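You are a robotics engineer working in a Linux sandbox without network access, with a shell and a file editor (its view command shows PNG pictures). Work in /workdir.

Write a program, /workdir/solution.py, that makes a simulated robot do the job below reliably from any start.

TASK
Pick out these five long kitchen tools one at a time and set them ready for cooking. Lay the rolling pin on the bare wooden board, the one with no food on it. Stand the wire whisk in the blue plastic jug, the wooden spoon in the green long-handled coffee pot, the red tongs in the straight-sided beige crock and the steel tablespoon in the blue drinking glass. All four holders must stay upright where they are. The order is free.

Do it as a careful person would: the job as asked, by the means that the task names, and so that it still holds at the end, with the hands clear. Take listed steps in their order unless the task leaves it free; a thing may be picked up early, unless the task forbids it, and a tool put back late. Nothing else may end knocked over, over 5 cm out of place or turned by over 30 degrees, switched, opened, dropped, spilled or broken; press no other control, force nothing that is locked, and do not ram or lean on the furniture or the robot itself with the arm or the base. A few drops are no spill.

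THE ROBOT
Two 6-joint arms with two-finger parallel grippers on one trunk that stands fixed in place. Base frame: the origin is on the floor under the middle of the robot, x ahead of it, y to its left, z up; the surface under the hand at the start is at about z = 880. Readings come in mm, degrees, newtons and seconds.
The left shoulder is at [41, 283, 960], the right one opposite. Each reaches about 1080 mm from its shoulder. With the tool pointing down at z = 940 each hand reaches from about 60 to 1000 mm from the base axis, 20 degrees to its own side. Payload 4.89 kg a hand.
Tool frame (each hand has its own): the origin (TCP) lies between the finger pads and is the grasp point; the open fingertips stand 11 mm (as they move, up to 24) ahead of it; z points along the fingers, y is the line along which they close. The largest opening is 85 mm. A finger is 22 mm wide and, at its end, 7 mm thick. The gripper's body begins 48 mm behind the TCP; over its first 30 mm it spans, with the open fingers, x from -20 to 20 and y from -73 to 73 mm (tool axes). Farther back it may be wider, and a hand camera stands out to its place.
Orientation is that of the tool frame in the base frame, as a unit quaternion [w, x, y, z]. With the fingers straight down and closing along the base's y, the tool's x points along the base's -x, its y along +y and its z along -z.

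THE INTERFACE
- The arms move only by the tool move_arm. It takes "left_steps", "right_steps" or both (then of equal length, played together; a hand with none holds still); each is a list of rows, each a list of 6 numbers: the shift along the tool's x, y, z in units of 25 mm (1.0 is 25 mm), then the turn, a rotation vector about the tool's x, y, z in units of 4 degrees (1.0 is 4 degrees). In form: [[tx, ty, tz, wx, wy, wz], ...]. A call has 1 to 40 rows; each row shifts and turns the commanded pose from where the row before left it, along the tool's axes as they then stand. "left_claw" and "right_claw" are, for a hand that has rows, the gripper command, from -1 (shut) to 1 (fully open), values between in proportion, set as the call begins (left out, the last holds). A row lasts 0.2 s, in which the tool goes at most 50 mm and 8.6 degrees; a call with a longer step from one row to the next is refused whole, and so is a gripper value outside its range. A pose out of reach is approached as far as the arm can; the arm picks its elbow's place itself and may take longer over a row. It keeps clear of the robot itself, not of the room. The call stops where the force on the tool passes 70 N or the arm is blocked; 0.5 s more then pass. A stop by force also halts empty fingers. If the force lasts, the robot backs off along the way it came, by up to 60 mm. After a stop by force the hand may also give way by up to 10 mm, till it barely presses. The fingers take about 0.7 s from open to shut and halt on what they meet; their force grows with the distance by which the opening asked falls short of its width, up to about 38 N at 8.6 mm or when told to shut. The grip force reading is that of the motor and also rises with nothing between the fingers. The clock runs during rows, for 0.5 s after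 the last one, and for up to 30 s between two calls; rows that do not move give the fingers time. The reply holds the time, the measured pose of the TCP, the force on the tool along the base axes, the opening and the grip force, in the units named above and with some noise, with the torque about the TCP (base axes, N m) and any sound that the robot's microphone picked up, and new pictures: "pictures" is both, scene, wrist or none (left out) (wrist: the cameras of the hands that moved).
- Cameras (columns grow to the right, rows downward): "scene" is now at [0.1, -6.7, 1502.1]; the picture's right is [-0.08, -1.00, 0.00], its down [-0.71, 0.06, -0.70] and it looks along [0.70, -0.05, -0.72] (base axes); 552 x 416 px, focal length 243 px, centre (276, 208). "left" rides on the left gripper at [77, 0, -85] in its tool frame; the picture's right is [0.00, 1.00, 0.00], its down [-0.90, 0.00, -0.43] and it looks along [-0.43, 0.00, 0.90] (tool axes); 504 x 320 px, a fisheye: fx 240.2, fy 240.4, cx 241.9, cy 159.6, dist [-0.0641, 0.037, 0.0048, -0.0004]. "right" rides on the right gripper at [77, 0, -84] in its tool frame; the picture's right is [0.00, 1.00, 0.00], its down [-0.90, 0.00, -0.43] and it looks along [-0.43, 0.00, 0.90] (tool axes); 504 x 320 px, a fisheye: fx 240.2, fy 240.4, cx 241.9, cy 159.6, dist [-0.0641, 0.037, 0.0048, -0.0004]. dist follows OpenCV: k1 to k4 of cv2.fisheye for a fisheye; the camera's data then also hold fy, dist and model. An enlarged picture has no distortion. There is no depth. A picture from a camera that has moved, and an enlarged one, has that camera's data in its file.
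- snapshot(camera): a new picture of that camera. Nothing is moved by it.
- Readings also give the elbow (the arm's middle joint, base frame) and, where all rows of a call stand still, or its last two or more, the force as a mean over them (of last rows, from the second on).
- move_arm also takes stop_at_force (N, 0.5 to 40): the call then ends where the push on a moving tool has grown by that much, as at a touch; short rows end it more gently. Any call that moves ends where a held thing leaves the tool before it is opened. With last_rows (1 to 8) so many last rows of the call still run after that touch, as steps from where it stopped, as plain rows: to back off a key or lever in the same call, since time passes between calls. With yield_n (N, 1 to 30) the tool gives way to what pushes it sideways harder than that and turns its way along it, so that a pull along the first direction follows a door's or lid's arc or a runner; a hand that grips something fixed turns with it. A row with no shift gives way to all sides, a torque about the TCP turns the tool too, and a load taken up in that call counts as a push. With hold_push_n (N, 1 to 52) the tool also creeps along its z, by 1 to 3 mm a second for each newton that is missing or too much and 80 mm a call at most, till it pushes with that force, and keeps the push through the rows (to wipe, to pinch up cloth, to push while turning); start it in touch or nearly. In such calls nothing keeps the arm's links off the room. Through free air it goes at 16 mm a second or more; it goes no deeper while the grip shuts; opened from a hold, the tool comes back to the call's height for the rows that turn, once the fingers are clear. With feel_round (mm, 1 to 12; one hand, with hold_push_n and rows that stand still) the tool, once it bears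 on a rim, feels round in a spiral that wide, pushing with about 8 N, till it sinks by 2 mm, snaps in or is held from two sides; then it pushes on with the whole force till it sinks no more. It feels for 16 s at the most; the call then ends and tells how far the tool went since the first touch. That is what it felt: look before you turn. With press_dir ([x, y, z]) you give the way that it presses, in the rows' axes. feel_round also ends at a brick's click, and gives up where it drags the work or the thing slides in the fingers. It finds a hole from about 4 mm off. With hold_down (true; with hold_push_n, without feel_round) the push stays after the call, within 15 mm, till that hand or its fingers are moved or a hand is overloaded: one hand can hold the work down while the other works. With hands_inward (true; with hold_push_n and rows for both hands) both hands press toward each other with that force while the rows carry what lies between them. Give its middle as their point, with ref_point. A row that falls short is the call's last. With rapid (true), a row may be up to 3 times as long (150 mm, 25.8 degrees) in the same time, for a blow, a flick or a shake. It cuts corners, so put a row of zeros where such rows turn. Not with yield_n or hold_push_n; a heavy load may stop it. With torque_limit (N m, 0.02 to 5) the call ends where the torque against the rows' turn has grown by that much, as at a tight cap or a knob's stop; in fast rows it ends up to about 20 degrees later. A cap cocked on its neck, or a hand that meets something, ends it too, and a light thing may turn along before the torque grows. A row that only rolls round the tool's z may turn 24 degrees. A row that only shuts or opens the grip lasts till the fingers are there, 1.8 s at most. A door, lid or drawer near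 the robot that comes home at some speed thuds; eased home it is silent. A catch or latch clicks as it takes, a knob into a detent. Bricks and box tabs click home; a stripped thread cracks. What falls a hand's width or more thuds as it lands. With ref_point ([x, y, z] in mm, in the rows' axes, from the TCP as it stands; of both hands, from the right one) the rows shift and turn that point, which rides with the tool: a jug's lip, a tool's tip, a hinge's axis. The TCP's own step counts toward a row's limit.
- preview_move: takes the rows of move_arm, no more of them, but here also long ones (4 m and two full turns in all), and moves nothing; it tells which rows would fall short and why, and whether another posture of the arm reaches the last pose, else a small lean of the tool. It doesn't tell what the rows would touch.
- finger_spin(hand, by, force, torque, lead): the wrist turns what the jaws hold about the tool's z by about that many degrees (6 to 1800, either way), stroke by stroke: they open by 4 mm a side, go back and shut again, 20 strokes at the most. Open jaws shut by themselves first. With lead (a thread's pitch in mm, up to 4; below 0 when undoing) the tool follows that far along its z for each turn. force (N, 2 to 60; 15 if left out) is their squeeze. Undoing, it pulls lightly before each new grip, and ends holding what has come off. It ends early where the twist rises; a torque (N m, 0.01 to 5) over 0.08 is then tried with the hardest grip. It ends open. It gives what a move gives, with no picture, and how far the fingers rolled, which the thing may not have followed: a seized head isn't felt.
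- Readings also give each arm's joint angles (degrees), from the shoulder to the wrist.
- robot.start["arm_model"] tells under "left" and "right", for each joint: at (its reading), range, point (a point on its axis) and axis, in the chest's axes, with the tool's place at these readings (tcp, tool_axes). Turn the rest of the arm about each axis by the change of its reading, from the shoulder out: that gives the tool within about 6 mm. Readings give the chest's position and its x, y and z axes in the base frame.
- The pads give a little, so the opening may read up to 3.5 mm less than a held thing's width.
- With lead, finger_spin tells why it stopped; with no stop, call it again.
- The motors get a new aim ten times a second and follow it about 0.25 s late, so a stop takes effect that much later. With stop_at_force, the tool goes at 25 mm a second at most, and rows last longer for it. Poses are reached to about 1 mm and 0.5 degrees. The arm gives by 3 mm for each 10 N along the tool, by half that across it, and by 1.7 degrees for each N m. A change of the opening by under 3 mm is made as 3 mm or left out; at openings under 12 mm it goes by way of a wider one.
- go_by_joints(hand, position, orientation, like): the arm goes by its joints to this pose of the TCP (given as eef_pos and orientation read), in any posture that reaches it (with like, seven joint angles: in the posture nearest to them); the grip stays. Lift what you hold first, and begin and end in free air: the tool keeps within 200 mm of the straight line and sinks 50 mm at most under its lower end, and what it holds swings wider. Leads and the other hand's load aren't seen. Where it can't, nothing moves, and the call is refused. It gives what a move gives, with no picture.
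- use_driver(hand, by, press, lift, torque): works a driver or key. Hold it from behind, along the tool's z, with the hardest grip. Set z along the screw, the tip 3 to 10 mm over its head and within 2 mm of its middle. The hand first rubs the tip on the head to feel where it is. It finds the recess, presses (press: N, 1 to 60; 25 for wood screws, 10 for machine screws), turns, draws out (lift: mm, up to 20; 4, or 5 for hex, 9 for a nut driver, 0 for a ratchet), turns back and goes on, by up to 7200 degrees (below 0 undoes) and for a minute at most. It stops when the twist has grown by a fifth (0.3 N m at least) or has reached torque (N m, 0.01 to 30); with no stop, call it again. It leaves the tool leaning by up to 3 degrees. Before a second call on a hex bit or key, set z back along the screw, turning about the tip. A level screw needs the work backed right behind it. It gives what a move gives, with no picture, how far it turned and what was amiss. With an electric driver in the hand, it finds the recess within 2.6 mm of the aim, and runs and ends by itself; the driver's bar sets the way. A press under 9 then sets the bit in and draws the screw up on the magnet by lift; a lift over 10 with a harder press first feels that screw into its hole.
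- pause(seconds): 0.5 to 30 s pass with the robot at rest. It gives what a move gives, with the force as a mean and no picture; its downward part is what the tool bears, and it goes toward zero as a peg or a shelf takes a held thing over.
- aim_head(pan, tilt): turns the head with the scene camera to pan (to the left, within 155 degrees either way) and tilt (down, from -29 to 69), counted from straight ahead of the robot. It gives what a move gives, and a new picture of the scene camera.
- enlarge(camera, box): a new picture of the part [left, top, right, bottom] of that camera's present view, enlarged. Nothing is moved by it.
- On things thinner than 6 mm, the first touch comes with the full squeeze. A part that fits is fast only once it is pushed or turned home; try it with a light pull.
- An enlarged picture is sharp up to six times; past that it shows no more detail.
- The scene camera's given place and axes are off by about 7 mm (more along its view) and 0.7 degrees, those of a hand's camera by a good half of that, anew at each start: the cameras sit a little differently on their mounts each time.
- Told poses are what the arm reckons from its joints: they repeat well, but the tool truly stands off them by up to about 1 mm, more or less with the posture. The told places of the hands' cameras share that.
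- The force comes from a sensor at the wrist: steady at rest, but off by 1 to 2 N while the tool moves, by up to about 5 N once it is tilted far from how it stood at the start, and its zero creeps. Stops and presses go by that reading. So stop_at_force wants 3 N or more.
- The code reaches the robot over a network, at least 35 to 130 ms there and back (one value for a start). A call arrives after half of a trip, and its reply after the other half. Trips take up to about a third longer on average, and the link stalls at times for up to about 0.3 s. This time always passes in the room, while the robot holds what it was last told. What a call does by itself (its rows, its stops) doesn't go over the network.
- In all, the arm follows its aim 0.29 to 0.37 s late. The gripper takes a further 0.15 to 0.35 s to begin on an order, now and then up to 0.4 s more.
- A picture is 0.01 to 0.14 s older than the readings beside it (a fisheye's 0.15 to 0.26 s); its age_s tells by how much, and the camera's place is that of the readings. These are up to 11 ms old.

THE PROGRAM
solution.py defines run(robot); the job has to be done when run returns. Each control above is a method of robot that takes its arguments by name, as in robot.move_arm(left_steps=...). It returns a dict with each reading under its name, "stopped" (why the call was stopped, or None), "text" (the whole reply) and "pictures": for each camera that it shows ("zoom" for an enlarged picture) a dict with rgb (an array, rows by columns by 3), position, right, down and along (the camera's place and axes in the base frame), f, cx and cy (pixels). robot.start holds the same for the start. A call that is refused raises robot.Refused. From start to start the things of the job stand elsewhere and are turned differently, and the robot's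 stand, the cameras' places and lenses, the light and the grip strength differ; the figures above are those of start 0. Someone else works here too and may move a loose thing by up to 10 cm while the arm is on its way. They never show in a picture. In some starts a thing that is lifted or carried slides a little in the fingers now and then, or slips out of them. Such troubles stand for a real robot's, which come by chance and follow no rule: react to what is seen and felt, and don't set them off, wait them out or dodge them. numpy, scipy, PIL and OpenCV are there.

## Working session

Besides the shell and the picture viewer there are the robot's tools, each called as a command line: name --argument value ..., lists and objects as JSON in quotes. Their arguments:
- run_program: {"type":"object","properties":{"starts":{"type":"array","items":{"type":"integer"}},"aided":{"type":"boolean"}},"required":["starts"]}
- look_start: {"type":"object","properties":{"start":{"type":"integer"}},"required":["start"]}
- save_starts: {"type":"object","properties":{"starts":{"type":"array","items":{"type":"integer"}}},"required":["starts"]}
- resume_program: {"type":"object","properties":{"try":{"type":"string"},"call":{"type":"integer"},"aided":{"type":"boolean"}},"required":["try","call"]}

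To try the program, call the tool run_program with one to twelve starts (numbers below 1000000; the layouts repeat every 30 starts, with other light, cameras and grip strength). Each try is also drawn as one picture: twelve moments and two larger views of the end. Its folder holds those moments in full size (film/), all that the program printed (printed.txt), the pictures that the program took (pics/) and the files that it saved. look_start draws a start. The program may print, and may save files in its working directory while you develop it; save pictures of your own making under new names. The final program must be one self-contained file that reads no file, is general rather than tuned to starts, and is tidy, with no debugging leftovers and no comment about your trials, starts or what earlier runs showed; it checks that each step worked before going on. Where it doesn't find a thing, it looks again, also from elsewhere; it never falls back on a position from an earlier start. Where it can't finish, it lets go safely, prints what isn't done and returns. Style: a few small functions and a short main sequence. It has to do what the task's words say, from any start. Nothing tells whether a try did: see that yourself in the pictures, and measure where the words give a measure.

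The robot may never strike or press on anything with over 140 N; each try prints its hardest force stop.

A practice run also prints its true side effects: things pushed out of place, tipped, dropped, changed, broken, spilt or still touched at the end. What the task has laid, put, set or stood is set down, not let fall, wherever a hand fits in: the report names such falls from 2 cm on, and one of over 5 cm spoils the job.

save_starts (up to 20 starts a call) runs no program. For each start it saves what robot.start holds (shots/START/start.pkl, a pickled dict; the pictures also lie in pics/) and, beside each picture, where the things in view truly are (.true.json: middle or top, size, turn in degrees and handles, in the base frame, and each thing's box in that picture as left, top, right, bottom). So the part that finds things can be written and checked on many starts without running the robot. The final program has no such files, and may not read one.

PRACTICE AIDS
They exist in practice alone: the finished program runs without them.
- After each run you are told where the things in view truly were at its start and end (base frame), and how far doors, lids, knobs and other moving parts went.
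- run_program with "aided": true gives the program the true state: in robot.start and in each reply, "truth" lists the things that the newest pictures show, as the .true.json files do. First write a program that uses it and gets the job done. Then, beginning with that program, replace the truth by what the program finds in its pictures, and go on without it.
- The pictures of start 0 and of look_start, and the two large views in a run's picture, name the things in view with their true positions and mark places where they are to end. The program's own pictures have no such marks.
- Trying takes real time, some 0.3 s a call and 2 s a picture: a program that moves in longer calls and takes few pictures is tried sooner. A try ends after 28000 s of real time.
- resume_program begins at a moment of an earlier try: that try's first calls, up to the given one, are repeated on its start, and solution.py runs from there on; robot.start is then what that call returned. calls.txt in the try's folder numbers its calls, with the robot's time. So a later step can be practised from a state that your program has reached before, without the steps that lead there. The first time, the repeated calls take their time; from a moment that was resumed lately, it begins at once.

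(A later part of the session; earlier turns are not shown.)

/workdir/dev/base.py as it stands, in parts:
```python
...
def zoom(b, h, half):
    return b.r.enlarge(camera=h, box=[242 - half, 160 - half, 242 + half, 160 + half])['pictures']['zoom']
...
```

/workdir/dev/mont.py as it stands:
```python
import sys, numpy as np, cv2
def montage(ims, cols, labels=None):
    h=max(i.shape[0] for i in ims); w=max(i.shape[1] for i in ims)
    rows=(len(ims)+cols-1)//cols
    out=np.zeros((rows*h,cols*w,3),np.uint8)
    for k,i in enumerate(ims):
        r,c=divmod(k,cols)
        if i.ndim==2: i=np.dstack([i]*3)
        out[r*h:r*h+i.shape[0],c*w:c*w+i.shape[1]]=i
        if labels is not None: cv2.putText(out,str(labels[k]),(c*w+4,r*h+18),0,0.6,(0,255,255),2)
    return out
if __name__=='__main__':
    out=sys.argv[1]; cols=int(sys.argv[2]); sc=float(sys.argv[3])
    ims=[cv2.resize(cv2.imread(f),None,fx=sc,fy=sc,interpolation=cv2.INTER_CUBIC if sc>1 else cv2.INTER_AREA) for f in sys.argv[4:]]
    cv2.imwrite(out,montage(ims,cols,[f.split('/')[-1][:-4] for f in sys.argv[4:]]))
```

View /workdir/view/a.png

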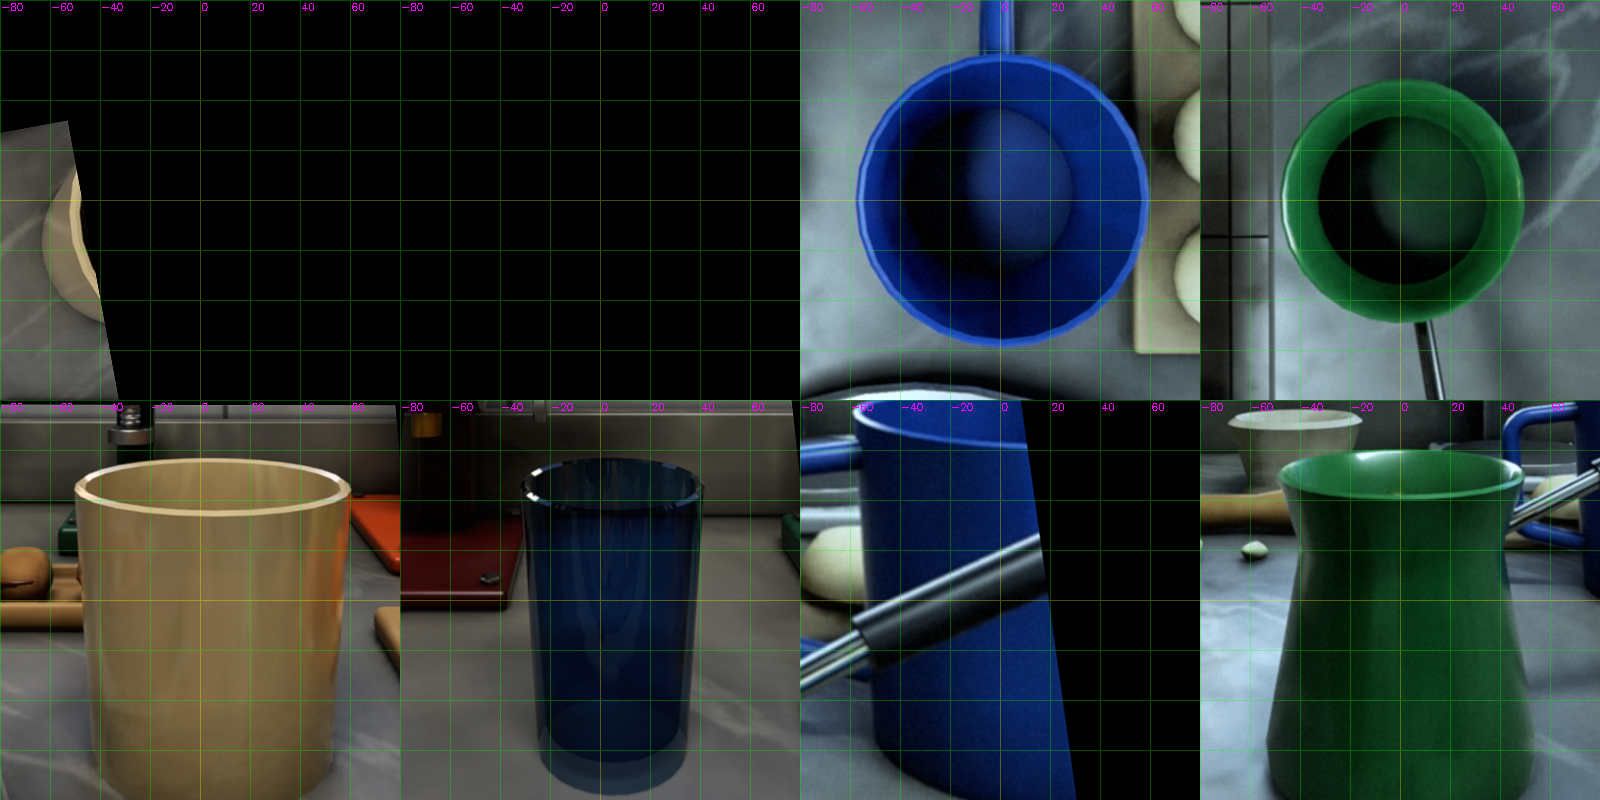

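```bash
cd /workdir
cat > dev/mech.py <<'EOF'
import numpy as np, cv2, json, pickle
from scipy.spatial.transform import Rotation as Rot
UP = np.array([0, 0, 1.0])
SIDE = {'left': 1, 'right': -1}
def unit(a): return np.array([np.cos(np.radians(a)), np.sin(np.radians(a)), 0])
def axes(yaw, pitch):
    return Rot.from_euler('ZY', [yaw, 180 - pitch], degrees=True).as_matrix()
def wrap(a): return (a + 180) % 360 - 180
def posture(side, p, R):
    c = p - 242 * R[:, 2] - [60, 420 * SIDE[side], 960]
    az = np.degrees(np.arctan2(c[1], c[0]) + SIDE[side] * np.arcsin(min(1, 134 / np.hypot(*c[:2]))))
    a = np.cross(R[:, 2], unit(az + 90)); s = np.linalg.norm(a); a /= s
    w = c - 100 * a
    return az, np.hypot(w @ unit(az), w[2]), s
class Hand:
    def __init__(s, robot, side):
        s.r, s.side, s.last = robot, side, robot.start
        s.yaw, s.pitch = 0.0, 0.0
    def get(s, k): return np.array(s.last[s.side + '_' + k], float)
    @property
    def p(s): return s.get('eef_pos')
    @property
    def R(s): return Rot.from_quat(np.roll(s.get('orientation'), -1)).as_matrix()
    def reachable(s, p, R):
        p = np.array(p, float)
        while posture(s.side, p, R)[1] > 800:
            p -= 5 * unit(posture(s.side, p, R)[0])
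        return p
    def go(s, p, yaw=None, pitch=None, about=(0, 0, 0), mm=35, deg=6, opening=None, **kw):
        yaw = s.yaw if yaw is None else yaw; pitch = s.pitch if pitch is None else pitch
        a = np.r_[s.p + s.R @ about, s.yaw, s.pitch]; b = np.r_[p, yaw, pitch]
        turn = np.linalg.norm((b - a)[3:])
        n = int(max((np.linalg.norm((b - a)[:3]) + np.radians(turn) * np.linalg.norm(about)) / mm, turn / deg)) + 1
        p0, R0, rows = s.p, s.R, []
        for q in np.linspace(a, b, n + 1)[1:]:
            R1 = axes(*q[3:]); p1 = q[:3] - R1 @ about
            rows.append([float(v) for v in np.r_[R0.T @ (p1 - p0) / 25, Rot.from_matrix(R0.T @ R1).as_rotvec(degrees=True) / 4]])
            p0, R0 = p1, R1
        rows.append([0.0] * 6)
        if opening is not None: kw[s.side + '_claw'] = opening / 42.5 - 1
        for i in range(0, len(rows), 40):
            s.last = s.r.move_arm(**{s.side + '_steps': rows[i:i + 40]}, **kw)
            if s.last['stopped']: print('   STOP', s.last['stopped']); break
        s.yaw, s.pitch = yaw, pitch
        err = np.linalg.norm(s.p - p0)
        if err > 4 and not s.last['stopped']: print('   SHORT', err, s.get('joint angles'), s.last['text'][:200])
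        return not s.last['stopped']
    def grip(s, mm, n=3, **kw):
        s.last = s.r.move_arm(**{s.side + '_steps': [[0] * 6] * n, s.side + '_claw': mm / 42.5 - 1}, **kw)
        return float(s.get('grip_width'))
    def park(s):
        s.go(s.reachable([*s.p[:2], max(s.p[2], 1200)], s.R))
        s.go([350, 520 * SIDE[s.side], 1280], 0, 0)
def truth(r):
    return {x['name']: x for x in r['truth']}
EOF
cat dev/mech.py > solution.py; cat >> solution.py <<'EOF'
# name: side, holder, rim z, floor z, grasp from tip, grasp height over floor, pre-opening, lean, foot shift, tilt
T = {'tablespoon': ('right', 'tumbler', 985, 890, 150, 0, 28, 14, 5, 15),
     'tongs': ('right', 'laban crock', 985, 886, 190, 0, 55, 18, 5, 0),
     'whisk': ('left', 'jug', 1010, 884, 235, 0, 50, 22, 12, 10),
     'wooden spoon': ('left', 'rakweh', 990, 884, 205, 0, 35, 20, 3, 0)}
def scene(robot): return truth(robot.snapshot(camera='scene'))
def lying(name, t):
    c = np.array(t['centre'])
    if name == 'tablespoon': d = -unit(t['yaw'] + 90); return c - 90 * d, d
    d = -unit(t['yaw'])
    if name == 'tongs': return np.array(t['handles'][0]) - 162 * d, d
    return c - 145 * d, d
def report(h, name, tag):
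    t = scene(h.r).get(name)
    out = f"  {tag}: t={h.last['time']} w={h.get('grip_width')} F={h.get('grip_force')} ft={h.get('ft_force')} j={h.get('joint angles').round()}"
    if t:
        out += f" c_hand={(h.R.T @ (t['centre'] - h.p)).round()}"
        if 'handles' in t: out += f" h_hand={(h.R.T @ (t['handles'][0] - h.p)).round()}"
        out += f" c={t['centre']} yaw={t['yaw']} tilt={t['tilt']} z={t['foot_top_z']}"
    print(out)
def stand(robot, hands, name):
    side, holder, rim, floor, s, _, w0, lean, foot, tilt = T[name]
    h = hands[side]; print(name)
    tr = scene(robot)
    tip, d = lying(name, tr[name]); H = np.array(tr[holder]['top'])
    g = tip + s * d
    yaw = np.degrees(np.arctan2(d[1], d[0])); az = posture(side, g, axes(0, 0))[0]
    yaw = az + np.clip(wrap(yaw - az), -168, 168)
    R = axes(yaw, -tilt)
    h.go(h.reachable([g[0], g[1], 1120], R), yaw, -tilt, opening=w0)
    h.go(h.reachable([g[0], g[1], 1000], R))
    h.go([g[0], g[1], 945])
    if name == 'tongs':
        h.go([g[0], g[1], 922]); report(h, name, 'down')
        for w in (36, 31, 28):
            h.grip(w); report(h, name, f'w{w}')
        h.go(h.p + 35 * UP, mm=8); report(h, name, 'light lift'); report(h, 'wooden spoon', 'ws')
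        h.grip(0); z = 907
    else:
        h.go([g[0], g[1], 890], mm=4, stop_at_force=4); print('  touch', h.p, h.get('ft_force'))
        h.go(h.p + {'tablespoon': 1.5, 'whisk': 4, 'wooden spoon': 2}[name] * UP)
        z = {'tablespoon': 882, 'whisk': 897, 'wooden spoon': 890}[name]
        h.grip(0)
    g2 = h.p.copy() - (35 * UP if name == 'tongs' else 0)
    tip_h = h.R.T @ (np.r_[tip[:2], z] - g2); tip_h[1] = 0
    report(h, name, 'closed')
    h.go(h.p + 30 * UP, mm=10); report(h, name, 'lifted')
    h.go(h.reachable([*h.p[:2], 1070], h.R), pictures='wrist'); report(h, name, 'high')
    iy = {'tablespoon': 35, 'tongs': 0, 'whisk': 0, 'wooden spoon': 45}[name]
    h.go(np.r_[h.p[:2] - [50, 0], 1120], iy, 0); report(h, name, 'turned')
    h.go([H[0], H[1], 1055], iy, 90 - tilt - 5, about=tip_h); report(h, name, 'over')
    robot.enlarge(camera=side, box=[0, 0, 504, 320])
    h.go([H[0], H[1], floor + 40], about=tip_h, mm=5, stop_at_force=4); report(h, name, 'in')
    h.go(np.r_[H[:2], floor + 12] - foot * unit(iy), iy, 90 - tilt - lean, about=tip_h, mm=5, deg=1.5)
    h.go(h.p - 30 * UP, mm=3, stop_at_force=3); report(h, name, 'down'); print('  tip', h.p + h.R @ tip_h)
    robot.enlarge(camera=side, box=[0, 0, 504, 320])
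    h.go(h.p + 1 * UP)
    h.grip(w0, n=6); report(h, name, 'open')
    h.go(h.p - 50 * h.R[:, 2] + 20 * UP, mm=10)
    h.go(h.p - 50 * h.R[:, 2] + 100 * UP); report(h, name, 'clear')
    h.park(); report(h, name, 'parked')
def run(robot):
    hands = {s: Hand(robot, s) for s in SIDE}
    for h in hands.values(): h.park()
    stand(robot, hands, 'tablespoon')
    h = hands['right']; tr = scene(robot)
    g = np.array(tr['rolling pin']['centre']); B = tr['bread board']
    h.go([*g[:2], 1100], 0, 0, opening=80); h.go(g + 4 * UP, mm=15); h.grip(0); report(h, 'rolling pin', 'closed')
    h.go(h.p + 60 * UP, mm=12); report(h, 'rolling pin', 'lifted')
    h.go([*B['centre'][:2], 990], (B['yaw'] + 90) % 180 - 90); report(h, 'rolling pin', 'over')
    h.go([*B['centre'][:2], 935]); h.go([*B['centre'][:2], 900], mm=3, stop_at_force=6); report(h, 'rolling pin', 'down')
    h.grip(80); h.go(h.p + 100 * UP); report(h, 'rolling pin', 'clear'); h.park()
    for n in ('tongs', 'whisk', 'wooden spoon'): stand(robot, hands, n)
    for n in ('rolling pin', *T): report(h, n, n)
EOF
```

```text
(no output)
```

run_program --starts '[0]' --aided true

```text
start 0: the program ran to its end; ended at 244 s after 163 calls; force stops 0; side effects: none; picture: runs/006_start0/film.png
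truly, at the start (base frame, mm): rolling pin middle [615.0, 70.0, 915.0], turned 180.0 degrees; bread board middle [547.0, -506.0, 886.0], turned -76.0 degrees; tablespoon middle [567.0, -279.0, 883.0], turned 113.0 degrees; tumbler top [964.0, 49.0, 890.0], turned 100.0 degrees; tongs middle [654.0, -16.0, 905.0], turned 177.0 degrees; laban crock top [800.0, -180.0, 886.0], turned 90.0 degrees; whisk middle [650.0, 145.0, 911.0], turned 180.0 degrees; jug top [690.0, 370.0, 884.0], turned 90.0 degrees; wooden spoon middle [650.0, 1.0, 892.0], turned -179.0 degrees; rakweh top [514.0, 540.0, 884.0], turned -80.0 degrees; measuring jug middle [690.0, 395.0, 945.0], turned 90.0 degrees; round baking tray middle [650.0, 70.0, 894.0], turned 90.0 degrees; coffee pot middle [525.0, 472.0, 955.0], turned -80.0 degrees; yoghurt crock middle [800.0, -180.0, 933.0], turned 90.0 degrees; orange half middle [773.0, -325.0, 915.0], turned 90.0 degrees; dough ball middle [820.0, 325.0, 909.0], turned 90.0 degrees
truly, at the end (base frame, mm): rolling pin middle [546.0, -504.0, 920.0], turned 104.0 degrees; bread board middle [547.0, -506.0, 886.0], turned -76.0 degrees; tablespoon middle [982.0, 56.0, 969.0], turned 131.0 degrees; tumbler top [964.0, 49.0, 890.0], turned 100.0 degrees; tongs middle [785.0, -220.0, 994.0], turned 167.0 degrees; laban crock top [783.0, -211.0, 886.0], turned 119.0 degrees; whisk middle [721.0, 365.0, 1008.0], turned 175.0 degrees; jug top [688.0, 370.0, 884.0], turned 90.0 degrees; wooden spoon middle [547.0, 570.0, 1004.0], turned -138.0 degrees; rakweh top [514.0, 540.0, 884.0], turned -80.0 degrees; coffee pot middle [525.0, 472.0, 955.0], turned -80.0 degrees
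truly, parts that move: coffee mill crank turns from 0 (shut) to 360 (open) degrees: 0 at the start, 0 to 0 on the way, 0 at the end; nutcracker crank turns from 0 (shut) to 1080 (open) degrees: 0 at the start, 0 to 0 on the way, 0 at the end; nutcracker ram slides from 0 (shut) to 31 (open) mm: 0 at the start, 0 to 0 on the way, 0 at the end; top table linen drawer slides from 0 (shut) to 580 (open) mm: 0 at the start, 0 to 0 on the way, 0 at the end; citrus press ram slides from 0 (shut) to 75 (open) mm: -0 at the start, -0 to -0 on the way, -0 at the end; dough press lever turns from 0 (shut) to 85 (open) degrees: -0 at the start, -0 to -0 on the way, -0 at the end
c_hand=[60.  0. 23.] h_hand=[ 1.  1. 14.] c=[620.0, -128.0, 1097.0] yaw=-135.0 tilt=12 z=[1059.0, 1134.0]
  over: t=218.2 w=11.5 F=37.6 ft=[-2.5  0.8  0.9] j=[-15. -16.   0. 134. 202. 119.   3.] c_hand=[59.  0. 21.] h_hand=[ 0. -0. 13.] c=[506.0, 534.0, 1200.0] yaw=40.0 tilt=94 z=[1050.0, 1349.0]
  in: t=224.5 w=11.5 F=37.6 ft=[-3.1  1.   1.5] j=[-15.   3.   0. 145. 232. 120.   3.] c_hand=[59.  1. 21.] h_hand=[-0. -0. 13.] c=[508.0, 536.0, 1071.0] yaw=45.0 tilt=95 z=[922.0, 1221.0]
   STOP stopped in row 6 (left hand): the force on the tool changed by as much as was asked; the commanded pose now lies on the row's line, as far along as the tool got
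  down: t=230.6 w=11.5 F=38.2 ft=[-2.2  0.8  1.2] j=[-22.  -1.   0. 141. 209. 112.   8.] c_hand=[59.  1. 21.] h_hand=[-0.  1. 13.] c=[532.0, 559.0, 1031.0] yaw=-135.0 tilt=80 z=[882.0, 1179.0]
  tip [511.94847824 538.08068504 886.52168205]
  open: t=234.2 w=35.5 F=0.1 ft=[-2.3  0.9  1.1] j=[-21.  -1.   0. 141. 208. 112.   8.] c_hand=[79. -3. 48.] h_hand=[21. -4. 66.] c=[547.0, 570.0, 1004.0] yaw=-138.0 tilt=55 z=[876.0, 1133.0]
  clear: t=238.2 w=35.5 F=0.0 ft=[-2.1  0.9  0.9] j=[-11. -28.   0. 132. 171. 121.  13.] c_hand=[192.  -2. 189.] h_hand=[135.  -4. 207.] c=[547.0, 570.0, 1004.0] yaw=-138.0 tilt=55 z=[876.0, 1133.0]
  parked: t=243.1 w=35.2 F=0.0 ft=[ 0.3  0.5 -0.7] j=[-45. -24.   0.  88.  63.  90. -45.] c_hand=[-197.   51.  276.] h_hand=[-224.   76.  228.] c=[547.0, 570.0, 1004.0] yaw=-138.0 tilt=55 z=[876.0, 1133.0]
  rolling pin: t=142.4 w=54.8 F=0.0 ft=[ 0.5 -0.2  0. ] j=[-45. -24.   0.  88.  63.  90. -44.] c_hand=[-199.   16.  360.] h_hand=[-242. -149.  360.] c=[546.0, -504.0, 920.0] yaw=104.0 tilt=0 z=[892.0, 947.0]
  tablespoon: t=142.4 w=54.8 F=0.0 ft=[ 0.5 -0.2  0. ] j=[-45. -24.   0.  88.  63.  90. -44.] c_hand=[-631.  578.  309.] c=[982.0, 56.0, 969.0] yaw=131.0 tilt=62 z=[888.0, 1050.0]
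  tongs: t=142.4 w=54.8 F=0.0 ft=[ 0.5 -0.2  0. ] j=[-45. -24.   0.  88.  63.  90. -44.] c_hand=[-436.  301.  285.] h_hand=[-470.  308.  285.] c=[785.0, -220.0, 994.0] yaw=167.0 tilt=0 z=[979.0, 1009.0]
  whisk: t=142.4 w=54.8 F=0.0 ft=[ 0.5 -0.2  0. ] j=[-45. -24.   0.  88.  63.  90. -44.] c_hand=[-368.  886.  271.] h_hand=[-418.  885.  207.] c=[721.0, 365.0, 1008.0] yaw=175.0 tilt=61 z=[868.0, 1148.0]
  wooden spoon: t=142.4 w=54.8 F=0.0 ft=[ 0.5 -0.2  0. ] j=[-45. -24.   0.  88.  63.  90. -44.] c_hand=[-193. 1090.  276.] h_hand=[-219. 1115.  228.] c=[547.0, 570.0, 1004.0] yaw=-138.0 tilt=55 z=[876.0, 1133.0]
```

```bash
cd /workdir; cut -c1-230 runs/006_start0/printed.txt | sed 's/\. / /g; s/\.0,/,/g; s/  */ /g' | head -62
```

```text
tablespoon
 STOP stopped in row 12 (right hand): the force on the tool changed by as much as was asked; the commanded pose now lies on the row's line, as far along as the tool got
 touch [ 621.8 -255.8 905.7] [1 0.9 0.9]
 closed: t=21.4 w=10.8 F=37.9 ft=[ 0.7 0.9 -0.4] j=[ 5 26 0 90 102 94 -18.] c_hand=[52 0 38.] c=[567, -279, 884.0] yaw=113.0 tilt=0 z=[880, 887.0]
 lifted: t=23.2 w=10.8 F=38.0 ft=[ 0.9 0.8 -1.1] j=[ 5 24 0 88 99 95 -18.] c_hand=[51 0 39.] c=[567, -279, 913.0] yaw=113.0 tilt=1 z=[909, 918.0]
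 high: t=25.0 w=10.8 F=38.1 ft=[ 0.8 0.5 -1.2] j=[ 5 20 0 74 80 95 -17.] c_hand=[51 0 39.] c=[567, -279, 1046.0] yaw=113.0 tilt=1 z=[1042, 1051.0]
 turned: t=26.8 w=10.8 F=38.3 ft=[ 0.4 0.1 -0.7] j=[ 3 4 0 90 94 90 -31.] c_hand=[52 0 38.] c=[529, -285, 1081.0] yaw=125.0 tilt=16 z=[1054, 1109.0]
 over: t=32.6 w=10.8 F=37.6 ft=[-0.8 -1.8 -2.1] j=[ 15 54 0 39 162 71 -7.] c_hand=[52 1 38.] c=[967, 55, 1143.0] yaw=125.0 tilt=85 z=[1054, 1231.0]
 in: t=38.7 w=10.8 F=37.5 ft=[-0.1 -1.9 -1.9] j=[ 15 58 0 50 176 71 -7.] c_hand=[52 1 38.] c=[968, 53, 1020.0] yaw=125.0 tilt=85 z=[932, 1108.0]
 STOP stopped in row 7 (right hand): the force on the tool changed by as much as was asked; the commanded pose now lies on the row's line, as far along as the tool got
 down: t=43.9 w=10.8 F=38.0 ft=[-0.4 -1.3 0.2] j=[ 16 61 0 42 163 73 -10.] c_hand=[52 0 39.] c=[976, 58, 976.0] yaw=125.0 tilt=76 z=[890, 1063.0]
 tip [960.5852476 46.69313452 888.99695413]
 open: t=47.7 w=27.6 F=0.0 ft=[-0.3 -1.9 -1 ] j=[ 16 61 0 42 163 74 -9.] c_hand=[57 -5 46.] c=[982, 56, 969.0] yaw=131.0 tilt=62 z=[888, 1050.0]
 clear: t=52.0 w=27.6 F=0.0 ft=[-0.1 -1.5 -1.3] j=[ 14 41 0 55 155 71 -11.] c_hand=[163 -5 203.] c=[982, 56, 969.0] yaw=131.0 tilt=62 z=[888, 1050.0]
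 parked: t=58.5 w=27.6 F=0.1 ft=[0.6 0.5 0.1] j=[-45 -24 0 88 63 90 -45.] c_hand=[-634 573 313.] c=[982, 56, 969.0] yaw=131.0 tilt=62 z=[888, 1050.0]
 SHORT 4.430575583375122 [ 31.2 37.6 0 72.2 109.8 90.9 31.5] time: 67.1
left_eef_pos: [350.4, 520.2, 1280.5]
left_orientation: [0, 0, 1, 0.0]
left_ft_force: [0, 0.2, -0.2]
left_moment: [-0.04, -0.01, 0.0]
left_grip_width: 85.2
left_grip_force: 0.0
left_
 closed: t=69.2 w=57.1 F=37.0 ft=[ 1.2 1.3 10.5] j=[ 31 37 0 72 110 90 32.] c_hand=[2 0 9.] h_hand=[-168 -14 16.] c=[614, 70, 915.0] yaw=175.0 tilt=2 z=[882, 949.0]
 SHORT 5.172040216394323 [ 30.8 35.4 0 67 102.2 89.7 30.3] time: 71.6
left_eef_pos: [350.8, 520.3, 1280.3]
left_orientation: [0, 0, 1, 0.0]
left_ft_force: [0.1, 0.5, -0.1]
left_moment: [-0.08, 0.03, 0.01]
left_grip_width: 85.2
left_grip_force: 0.1
left_
 lifted: t=71.6 w=55.2 F=30.6 ft=[ 0.2 0.4 -4.8] j=[ 31 35 0 67 102 90 30.] c_hand=[ 3 -0 10.] h_hand=[-167 0 13.] c=[613, 69, 969.0] yaw=-179.0 tilt=2 z=[936, 1003.0]
 over: t=76.0 w=55.2 F=30.4 ft=[ 0.9 0.1 -4.6] j=[-26 2 0 111 113 90 51.] c_hand=[ 3 1 10.] h_hand=[-168 2 2.] c=[547, -503, 981.0] yaw=104.0 tilt=3 z=[942, 1020.0]
 STOP stopped in row 5 (right hand): the force on the tool changed by as much as was asked; the commanded pose now lies on the row's line, as far along as the tool got
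 down: t=78.9 w=55.2 F=30.3 ft=[ 0.2 0.4 -1.9] j=[-26 6 0 116 123 90 50.] c_hand=[ 2 -0 10.] h_hand=[-168 1 10.] c=[546, -504, 920.0] yaw=104.0 tilt=0 z=[892, 947.0]
 clear: t=82.5 w=80.8 F=0.0 ft=[ 0.4 -0.5 -0.3] j=[-26 0 0 107 107 90 50.] c_hand=[ 2 -1 109.] h_hand=[-168 0 110.] c=[546, -504, 920.0] yaw=104.0 tilt=0 z=[892, 947.0]
tongs
 down: t=97.2 w=54.8 F=0.2 ft=[ 0.1 -0.4 0.9] j=[ 22 42 0 65 106 90 26.] c_hand=[ 59 -14 19.] h_hand=[27 0 18.] c=[653, -23, 903.0] yaw=176.0 tilt=2 z=[884, 922.0]
 w36: t=99.0 w=35.5 F=0.0 ft=[ 0.1 -0.1 0.7] j=[ 22 42 0 65 106 90 26.] c_hand=[ 59 -14 19.] h_hand=[27 0 18.] c=[653, -23, 903.0] yaw=176.0 tilt=2 z=[884, 922.0]
 w31: t=100.6 w=31.9 F=3.6 ft=[ 0.4 -0.2 1 ] j=[ 22 42 0 65 106 90 26.] c_hand=[ 60 -13 20.] h_hand=[28 1 18.] c=[653, -22, 903.0] yaw=175.0 tilt=2 z=[884, 922.0]
 w28: t=102.2 w=30.4 F=8.4 ft=[ 0.1 -0.4 1.4] j=[ 22 42 0 65 106 90 26.] c_hand=[ 60 -11 20.] h_hand=[28 2 19.] c=[653, -20, 903.0] yaw=175.0 tilt=2 z=[884, 922.0]
 light lift: t=104.2 w=30.4 F=8.1 ft=[ 0.1 -0.3 -1.3] j=[ 22 40 0 62 102 90 26.] c_hand=[ 59 -12 28.] h_hand=[28 2 21.] c=[654, -21, 929.0] yaw=175.0 tilt=13 z=[884, 973.0]
 ws: t=104.2 w=30.4 F=8.1 ft=[ 0.1 -0.3 -1.3] j=[ 22 40 0 62 102 90 26.] c_hand=[60 6 62.] h_hand=[ 1 9 65.] c=[654, -3, 895.0] yaw=179.0 tilt=12 z=[879, 910.0]
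 closed: t=106.1 w=30.4 F=35.1 ft=[ 0.4 -0.3 -1 ] j=[ 22 40 0 62 102 90 26.] c_hand=[ 59 -12 29.] h_hand=[28 2 22.] c=[654, -21, 928.0] yaw=175.0 tilt=13 z=[884, 973.0]
 lifted: t=107.9 w=30.0 F=34.0 ft=[ 0.2 -0.4 -1.4] j=[22 39 0 60 99 90 26.] c_hand=[ 57 -11 37.] h_hand=[27 3 24.] c=[655, -20, 950.0] yaw=174.0 tilt=23 z=[884, 1016.0]
 high: t=109.5 w=30.0 F=34.5 ft=[-0.1 -0.2 -1.5] j=[22 39 0 48 87 90 26.] c_hand=[ 53 -12 47.] h_hand=[27 2 28.] c=[660, -21, 1023.0] yaw=174.0 tilt=35 z=[934, 1113.0]
 turned: t=111.1 w=30.0 F=33.7 ft=[ 1 -0.5 -1.7] j=[23 32 0 52 84 90 23.] c_hand=[ 45 -12 59.] h_hand=[25 2 32.] c=[619, -25, 1061.0] yaw=178.0 tilt=52 z=[946, 1177.0]
 over: t=116.0 w=22.8 F=34.9 ft=[ 0 -2.2 -3.3] j=[ 8 21 0 97 203 98 2.] c_hand=[ 61 -3 -11.] h_hand=[31 8 3.] c=[767, -213, 1185.0] yaw=167.0 tilt=58 z=[1062, 1309.0]
 STOP stopped in row 27 (right hand): the force on the tool changed by as much as was asked; the commanded pose now lies on the row's line, as far along as the tool got
 in: t=122.0 w=22.3 F=33.4 ft=[ 0.4 -2.8 -3.8] j=[ 8 31 0 104 220 98 1.] c_hand=[ 49 -4 -28.] h_hand=[26 8 -4.] c=[752, -215, 1078.0] yaw=173.0 tilt=38 z=[982, 1174.0]
 STOP stopped in row 12 (right hand): the force on the tool changed by as much as was asked; the commanded pose now lies on the row's line, as far along as the tool got
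 down: t=129.3 w=13.9 F=34.8 ft=[ 0.9 -3.4 -0.8] j=[ 8 35 0 99 206 98 2.] c_hand=[ 50 2 -28.] h_hand=[26 12 -4.] c=[780, -210, 1019.0] yaw=173.0 tilt=26 z=[947, 1092.0]
 tip [ 778.74238289 -212.65498462 872.78904753]
 open: t=133.3 w=54.8 F=0.0 ft=[ 0.8 -3.5 -2 ] j=[ 8 35 0 99 206 97 2.] c_hand=[ 73 -13 -15.] h_hand=[63 -2 16.] c=[785, -225, 994.0] yaw=174.0 tilt=0 z=[979, 1009.0]
 clear: t=137.2 w=54.8 F=0.0 ft=[ 0.9 -3.5 -2.4] j=[ 9 12 0 106 190 99 3.] c_hand=[188 -14 123.] h_hand=[178 -3 154.] c=[785, -225, 994.0] yaw=174.0 tilt=0 z=[979, 1009.0]
 parked: t=142.4 w=54.8 F=0.0 ft=[ 0.5 -0.2 0 ] j=[-45 -24 0 88 63 90 -44.] c_hand=[-436 296 285.] h_hand=[-469 307 285.] c=[785, -225, 994.0] yaw=174.0 tilt=0 z=[979, 1009.0]
whisk
 STOP stopped in row 12 (left hand): the force on the tool changed by as much as was asked; the commanded pose now lies on the row's line, as far along as the tool got
 touch [757.8 123.4 906.5] [ 0.8 -0.1 1 ]
 closed: t=156.1 w=20.4 F=38.2 ft=[0.4 0.5 1 ] j=[12 46 0 57 93 88 10.] c_hand=[89 -1 15.] h_hand=[ 8 -0 14.] c=[667, 126, 911.0] yaw=177.0 tilt=0 z=[884, 937.0]
 lifted: t=157.9 w=20.4 F=37.9 ft=[ 1 0.3 -1.1] j=[12 45 0 54 89 88 10.] c_hand=[90 -1 15.] h_hand=[ 8 -0 14.] c=[667, 125, 941.0] yaw=177.0 tilt=1 z=[913, 968.0]
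```

View /workdir/runs/006_start0/film.png

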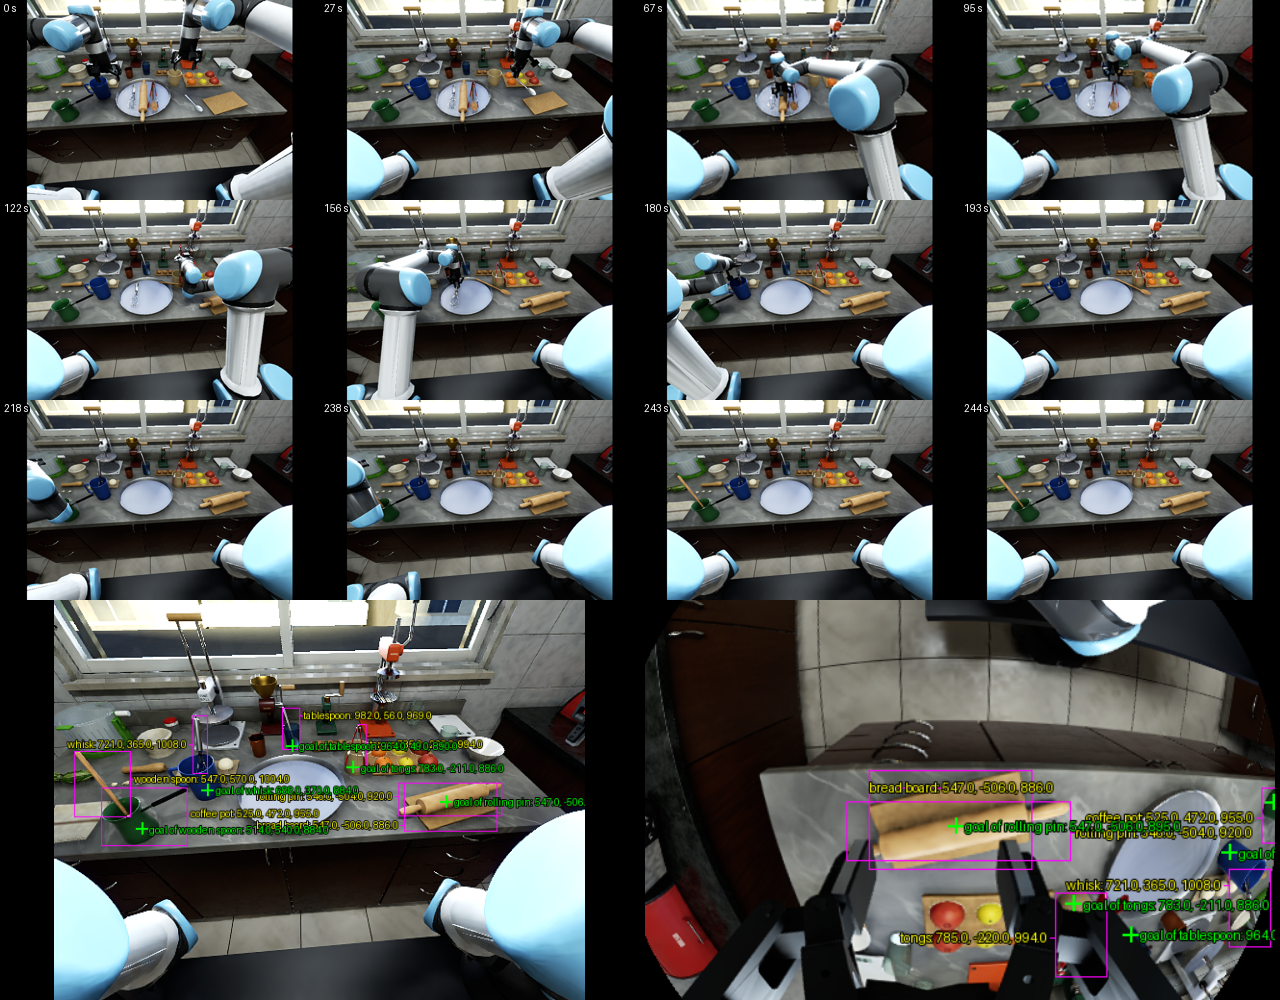

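```bash
cd /workdir; python3 - <<'EOF'
import sys; sys.path.insert(0,'dev')
from pics import *; from mont import montage
F=sorted(glob.glob('runs/006_start0/pics/*scene.png')); print(len(F))
sel=[F[i] for i in (1,6,7,8,9,10,11,13)]
ims=[cv2.resize(cv2.imread(f)[100:250,200:400],None,fx=2,fy=2,interpolation=cv2.INTER_CUBIC) for f in sel]
Z=sorted(glob.glob('runs/006_start0/pics/*zoom.png'))
ims+=[cv2.resize(cv2.imread(f),(400,400))[:300] for f in Z]
cv2.imwrite('view/a.png',montage(ims,4,[f[-13:-4] for f in sel+Z]))
EOF
cut -c1-230 runs/006_start0/printed.txt | sed 's/\. / /g; s/\.0,/,/g; s/  */ /g' | sed -n 63,80p
```

```text
62
 high: t=159.8 w=20.4 F=37.6 ft=[ 0.6 -0.1 -1.2] j=[12 45 0 36 71 88 10.] c_hand=[89 -2 15.] h_hand=[ 8 -1 15.] c=[667, 125, 1070.0] yaw=177.0 tilt=0 z=[1043, 1097.0]
 turned: t=161.4 w=20.4 F=37.7 ft=[-0.3 -0.2 -1.6] j=[14 30 0 55 84 90 14.] c_hand=[89 -1 16.] h_hand=[ 8 -1 14.] c=[619, 122, 1105.0] yaw=180.0 tilt=10 z=[1055, 1156.0]
 over: t=166.2 w=20.4 F=37.2 ft=[-3.9 -0.6 0.4] j=[-12 -2 0 111 184 78 -3.] c_hand=[89 -1 15.] h_hand=[ 7 0 14.] c=[688, 369, 1200.0] yaw=173.0 tilt=85 z=[1054, 1346.0]
 in: t=172.5 w=20.4 F=37.7 ft=[-3.3 -0.3 1.1] j=[-12 8 0 122 205 79 -3.] c_hand=[89 -2 15.] h_hand=[ 8 0 15.] c=[690, 368, 1070.0] yaw=174.0 tilt=85 z=[924, 1217.0]
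 STOP stopped in row 9 (left hand): the force on the tool changed by as much as was asked; the commanded pose now lies on the row's line, as far along as the tool got
 down: t=180.1 w=20.4 F=37.4 ft=[-2.8 -0.5 1.2] j=[-10 14 0 112 183 81 -5.] c_hand=[89 -1 15.] h_hand=[ 8 0 15.] c=[720, 369, 1016.0] yaw=178.0 tilt=68 z=[872, 1160.0]
 tip [677.74259698 369.51654345 876.24589441]
 open: t=183.8 w=49.9 F=0.1 ft=[-3 -0.3 0.7] j=[-10 14 0 112 183 82 -5.] c_hand=[96 -4 21.] h_hand=[15 -6 30.] c=[721, 365, 1008.0] yaw=175.0 tilt=61 z=[868, 1148.0]
 clear: t=187.9 w=49.9 F=0.0 ft=[-2.6 -0.7 0.3] j=[-12 -8 0 107 157 80 -6.] c_hand=[197 -4 186.] h_hand=[117 -5 194.] c=[721, 365, 1008.0] yaw=175.0 tilt=61 z=[868, 1148.0]
 parked: t=192.4 w=49.9 F=0.0 ft=[ 0.4 -0.4 -0.6] j=[-45 -24 0 88 64 90 -45.] c_hand=[-370 -155 274.] h_hand=[-420 -155 210.] c=[721, 365, 1008.0] yaw=175.0 tilt=61 z=[868, 1148.0]
wooden spoon
 STOP stopped in row 6 (left hand): the force on the tool changed by as much as was asked; the commanded pose now lies on the row's line, as far along as the tool got
 touch [ 752.7 -107.2 931.2] [ 0.3 -0.4 0.3]
 closed: t=205.8 w=12.0 F=37.9 ft=[ 0.4 -0.1 0.3] j=[28 60 0 29 89 90 88.] c_hand=[59 0 23.] h_hand=[ 1 0 14.] c=[722, -158, 910.0] yaw=-121.0 tilt=12 z=[872, 947.0]
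 lifted: t=207.6 w=12.0 F=37.6 ft=[ 0.1 -0.4 -1.2] j=[28 61 0 24 84 90 87.] c_hand=[59 0 23.] h_hand=[ 1 0 13.] c=[722, -158, 940.0] yaw=-121.0 tilt=11 z=[904, 977.0]
 high: t=209.4 w=12.0 F=38.3 ft=[-0.2 -0.9 -1.5] j=[28 51 0 26 78 90 88.] c_hand=[60 0 24.] h_hand=[ 1 -0 14.] c=[682, -137, 1046.0] yaw=-121.0 tilt=12 z=[1008, 1084.0]
 turned: t=211.0 w=12.0 F=37.9 ft=[ 0 -0.7 -1.5] j=[30 44 0 31 75 90 75.] c_hand=[60 0 23.] h_hand=[ 1 1 14.] c=[620, -128, 1097.0] yaw=-135.0 tilt=12 z=[1059, 1134.0]
 over: t=218.2 w=11.5 F=37.6 ft=[-2.5 0.8 0.9] j=[-15 -16 0 134 202 119 3.] c_hand=[59 0 21.] h_hand=[ 0 -0 13.] c=[506, 534, 1200.0] yaw=40.0 tilt=94 z=[1050, 1349.0]
```

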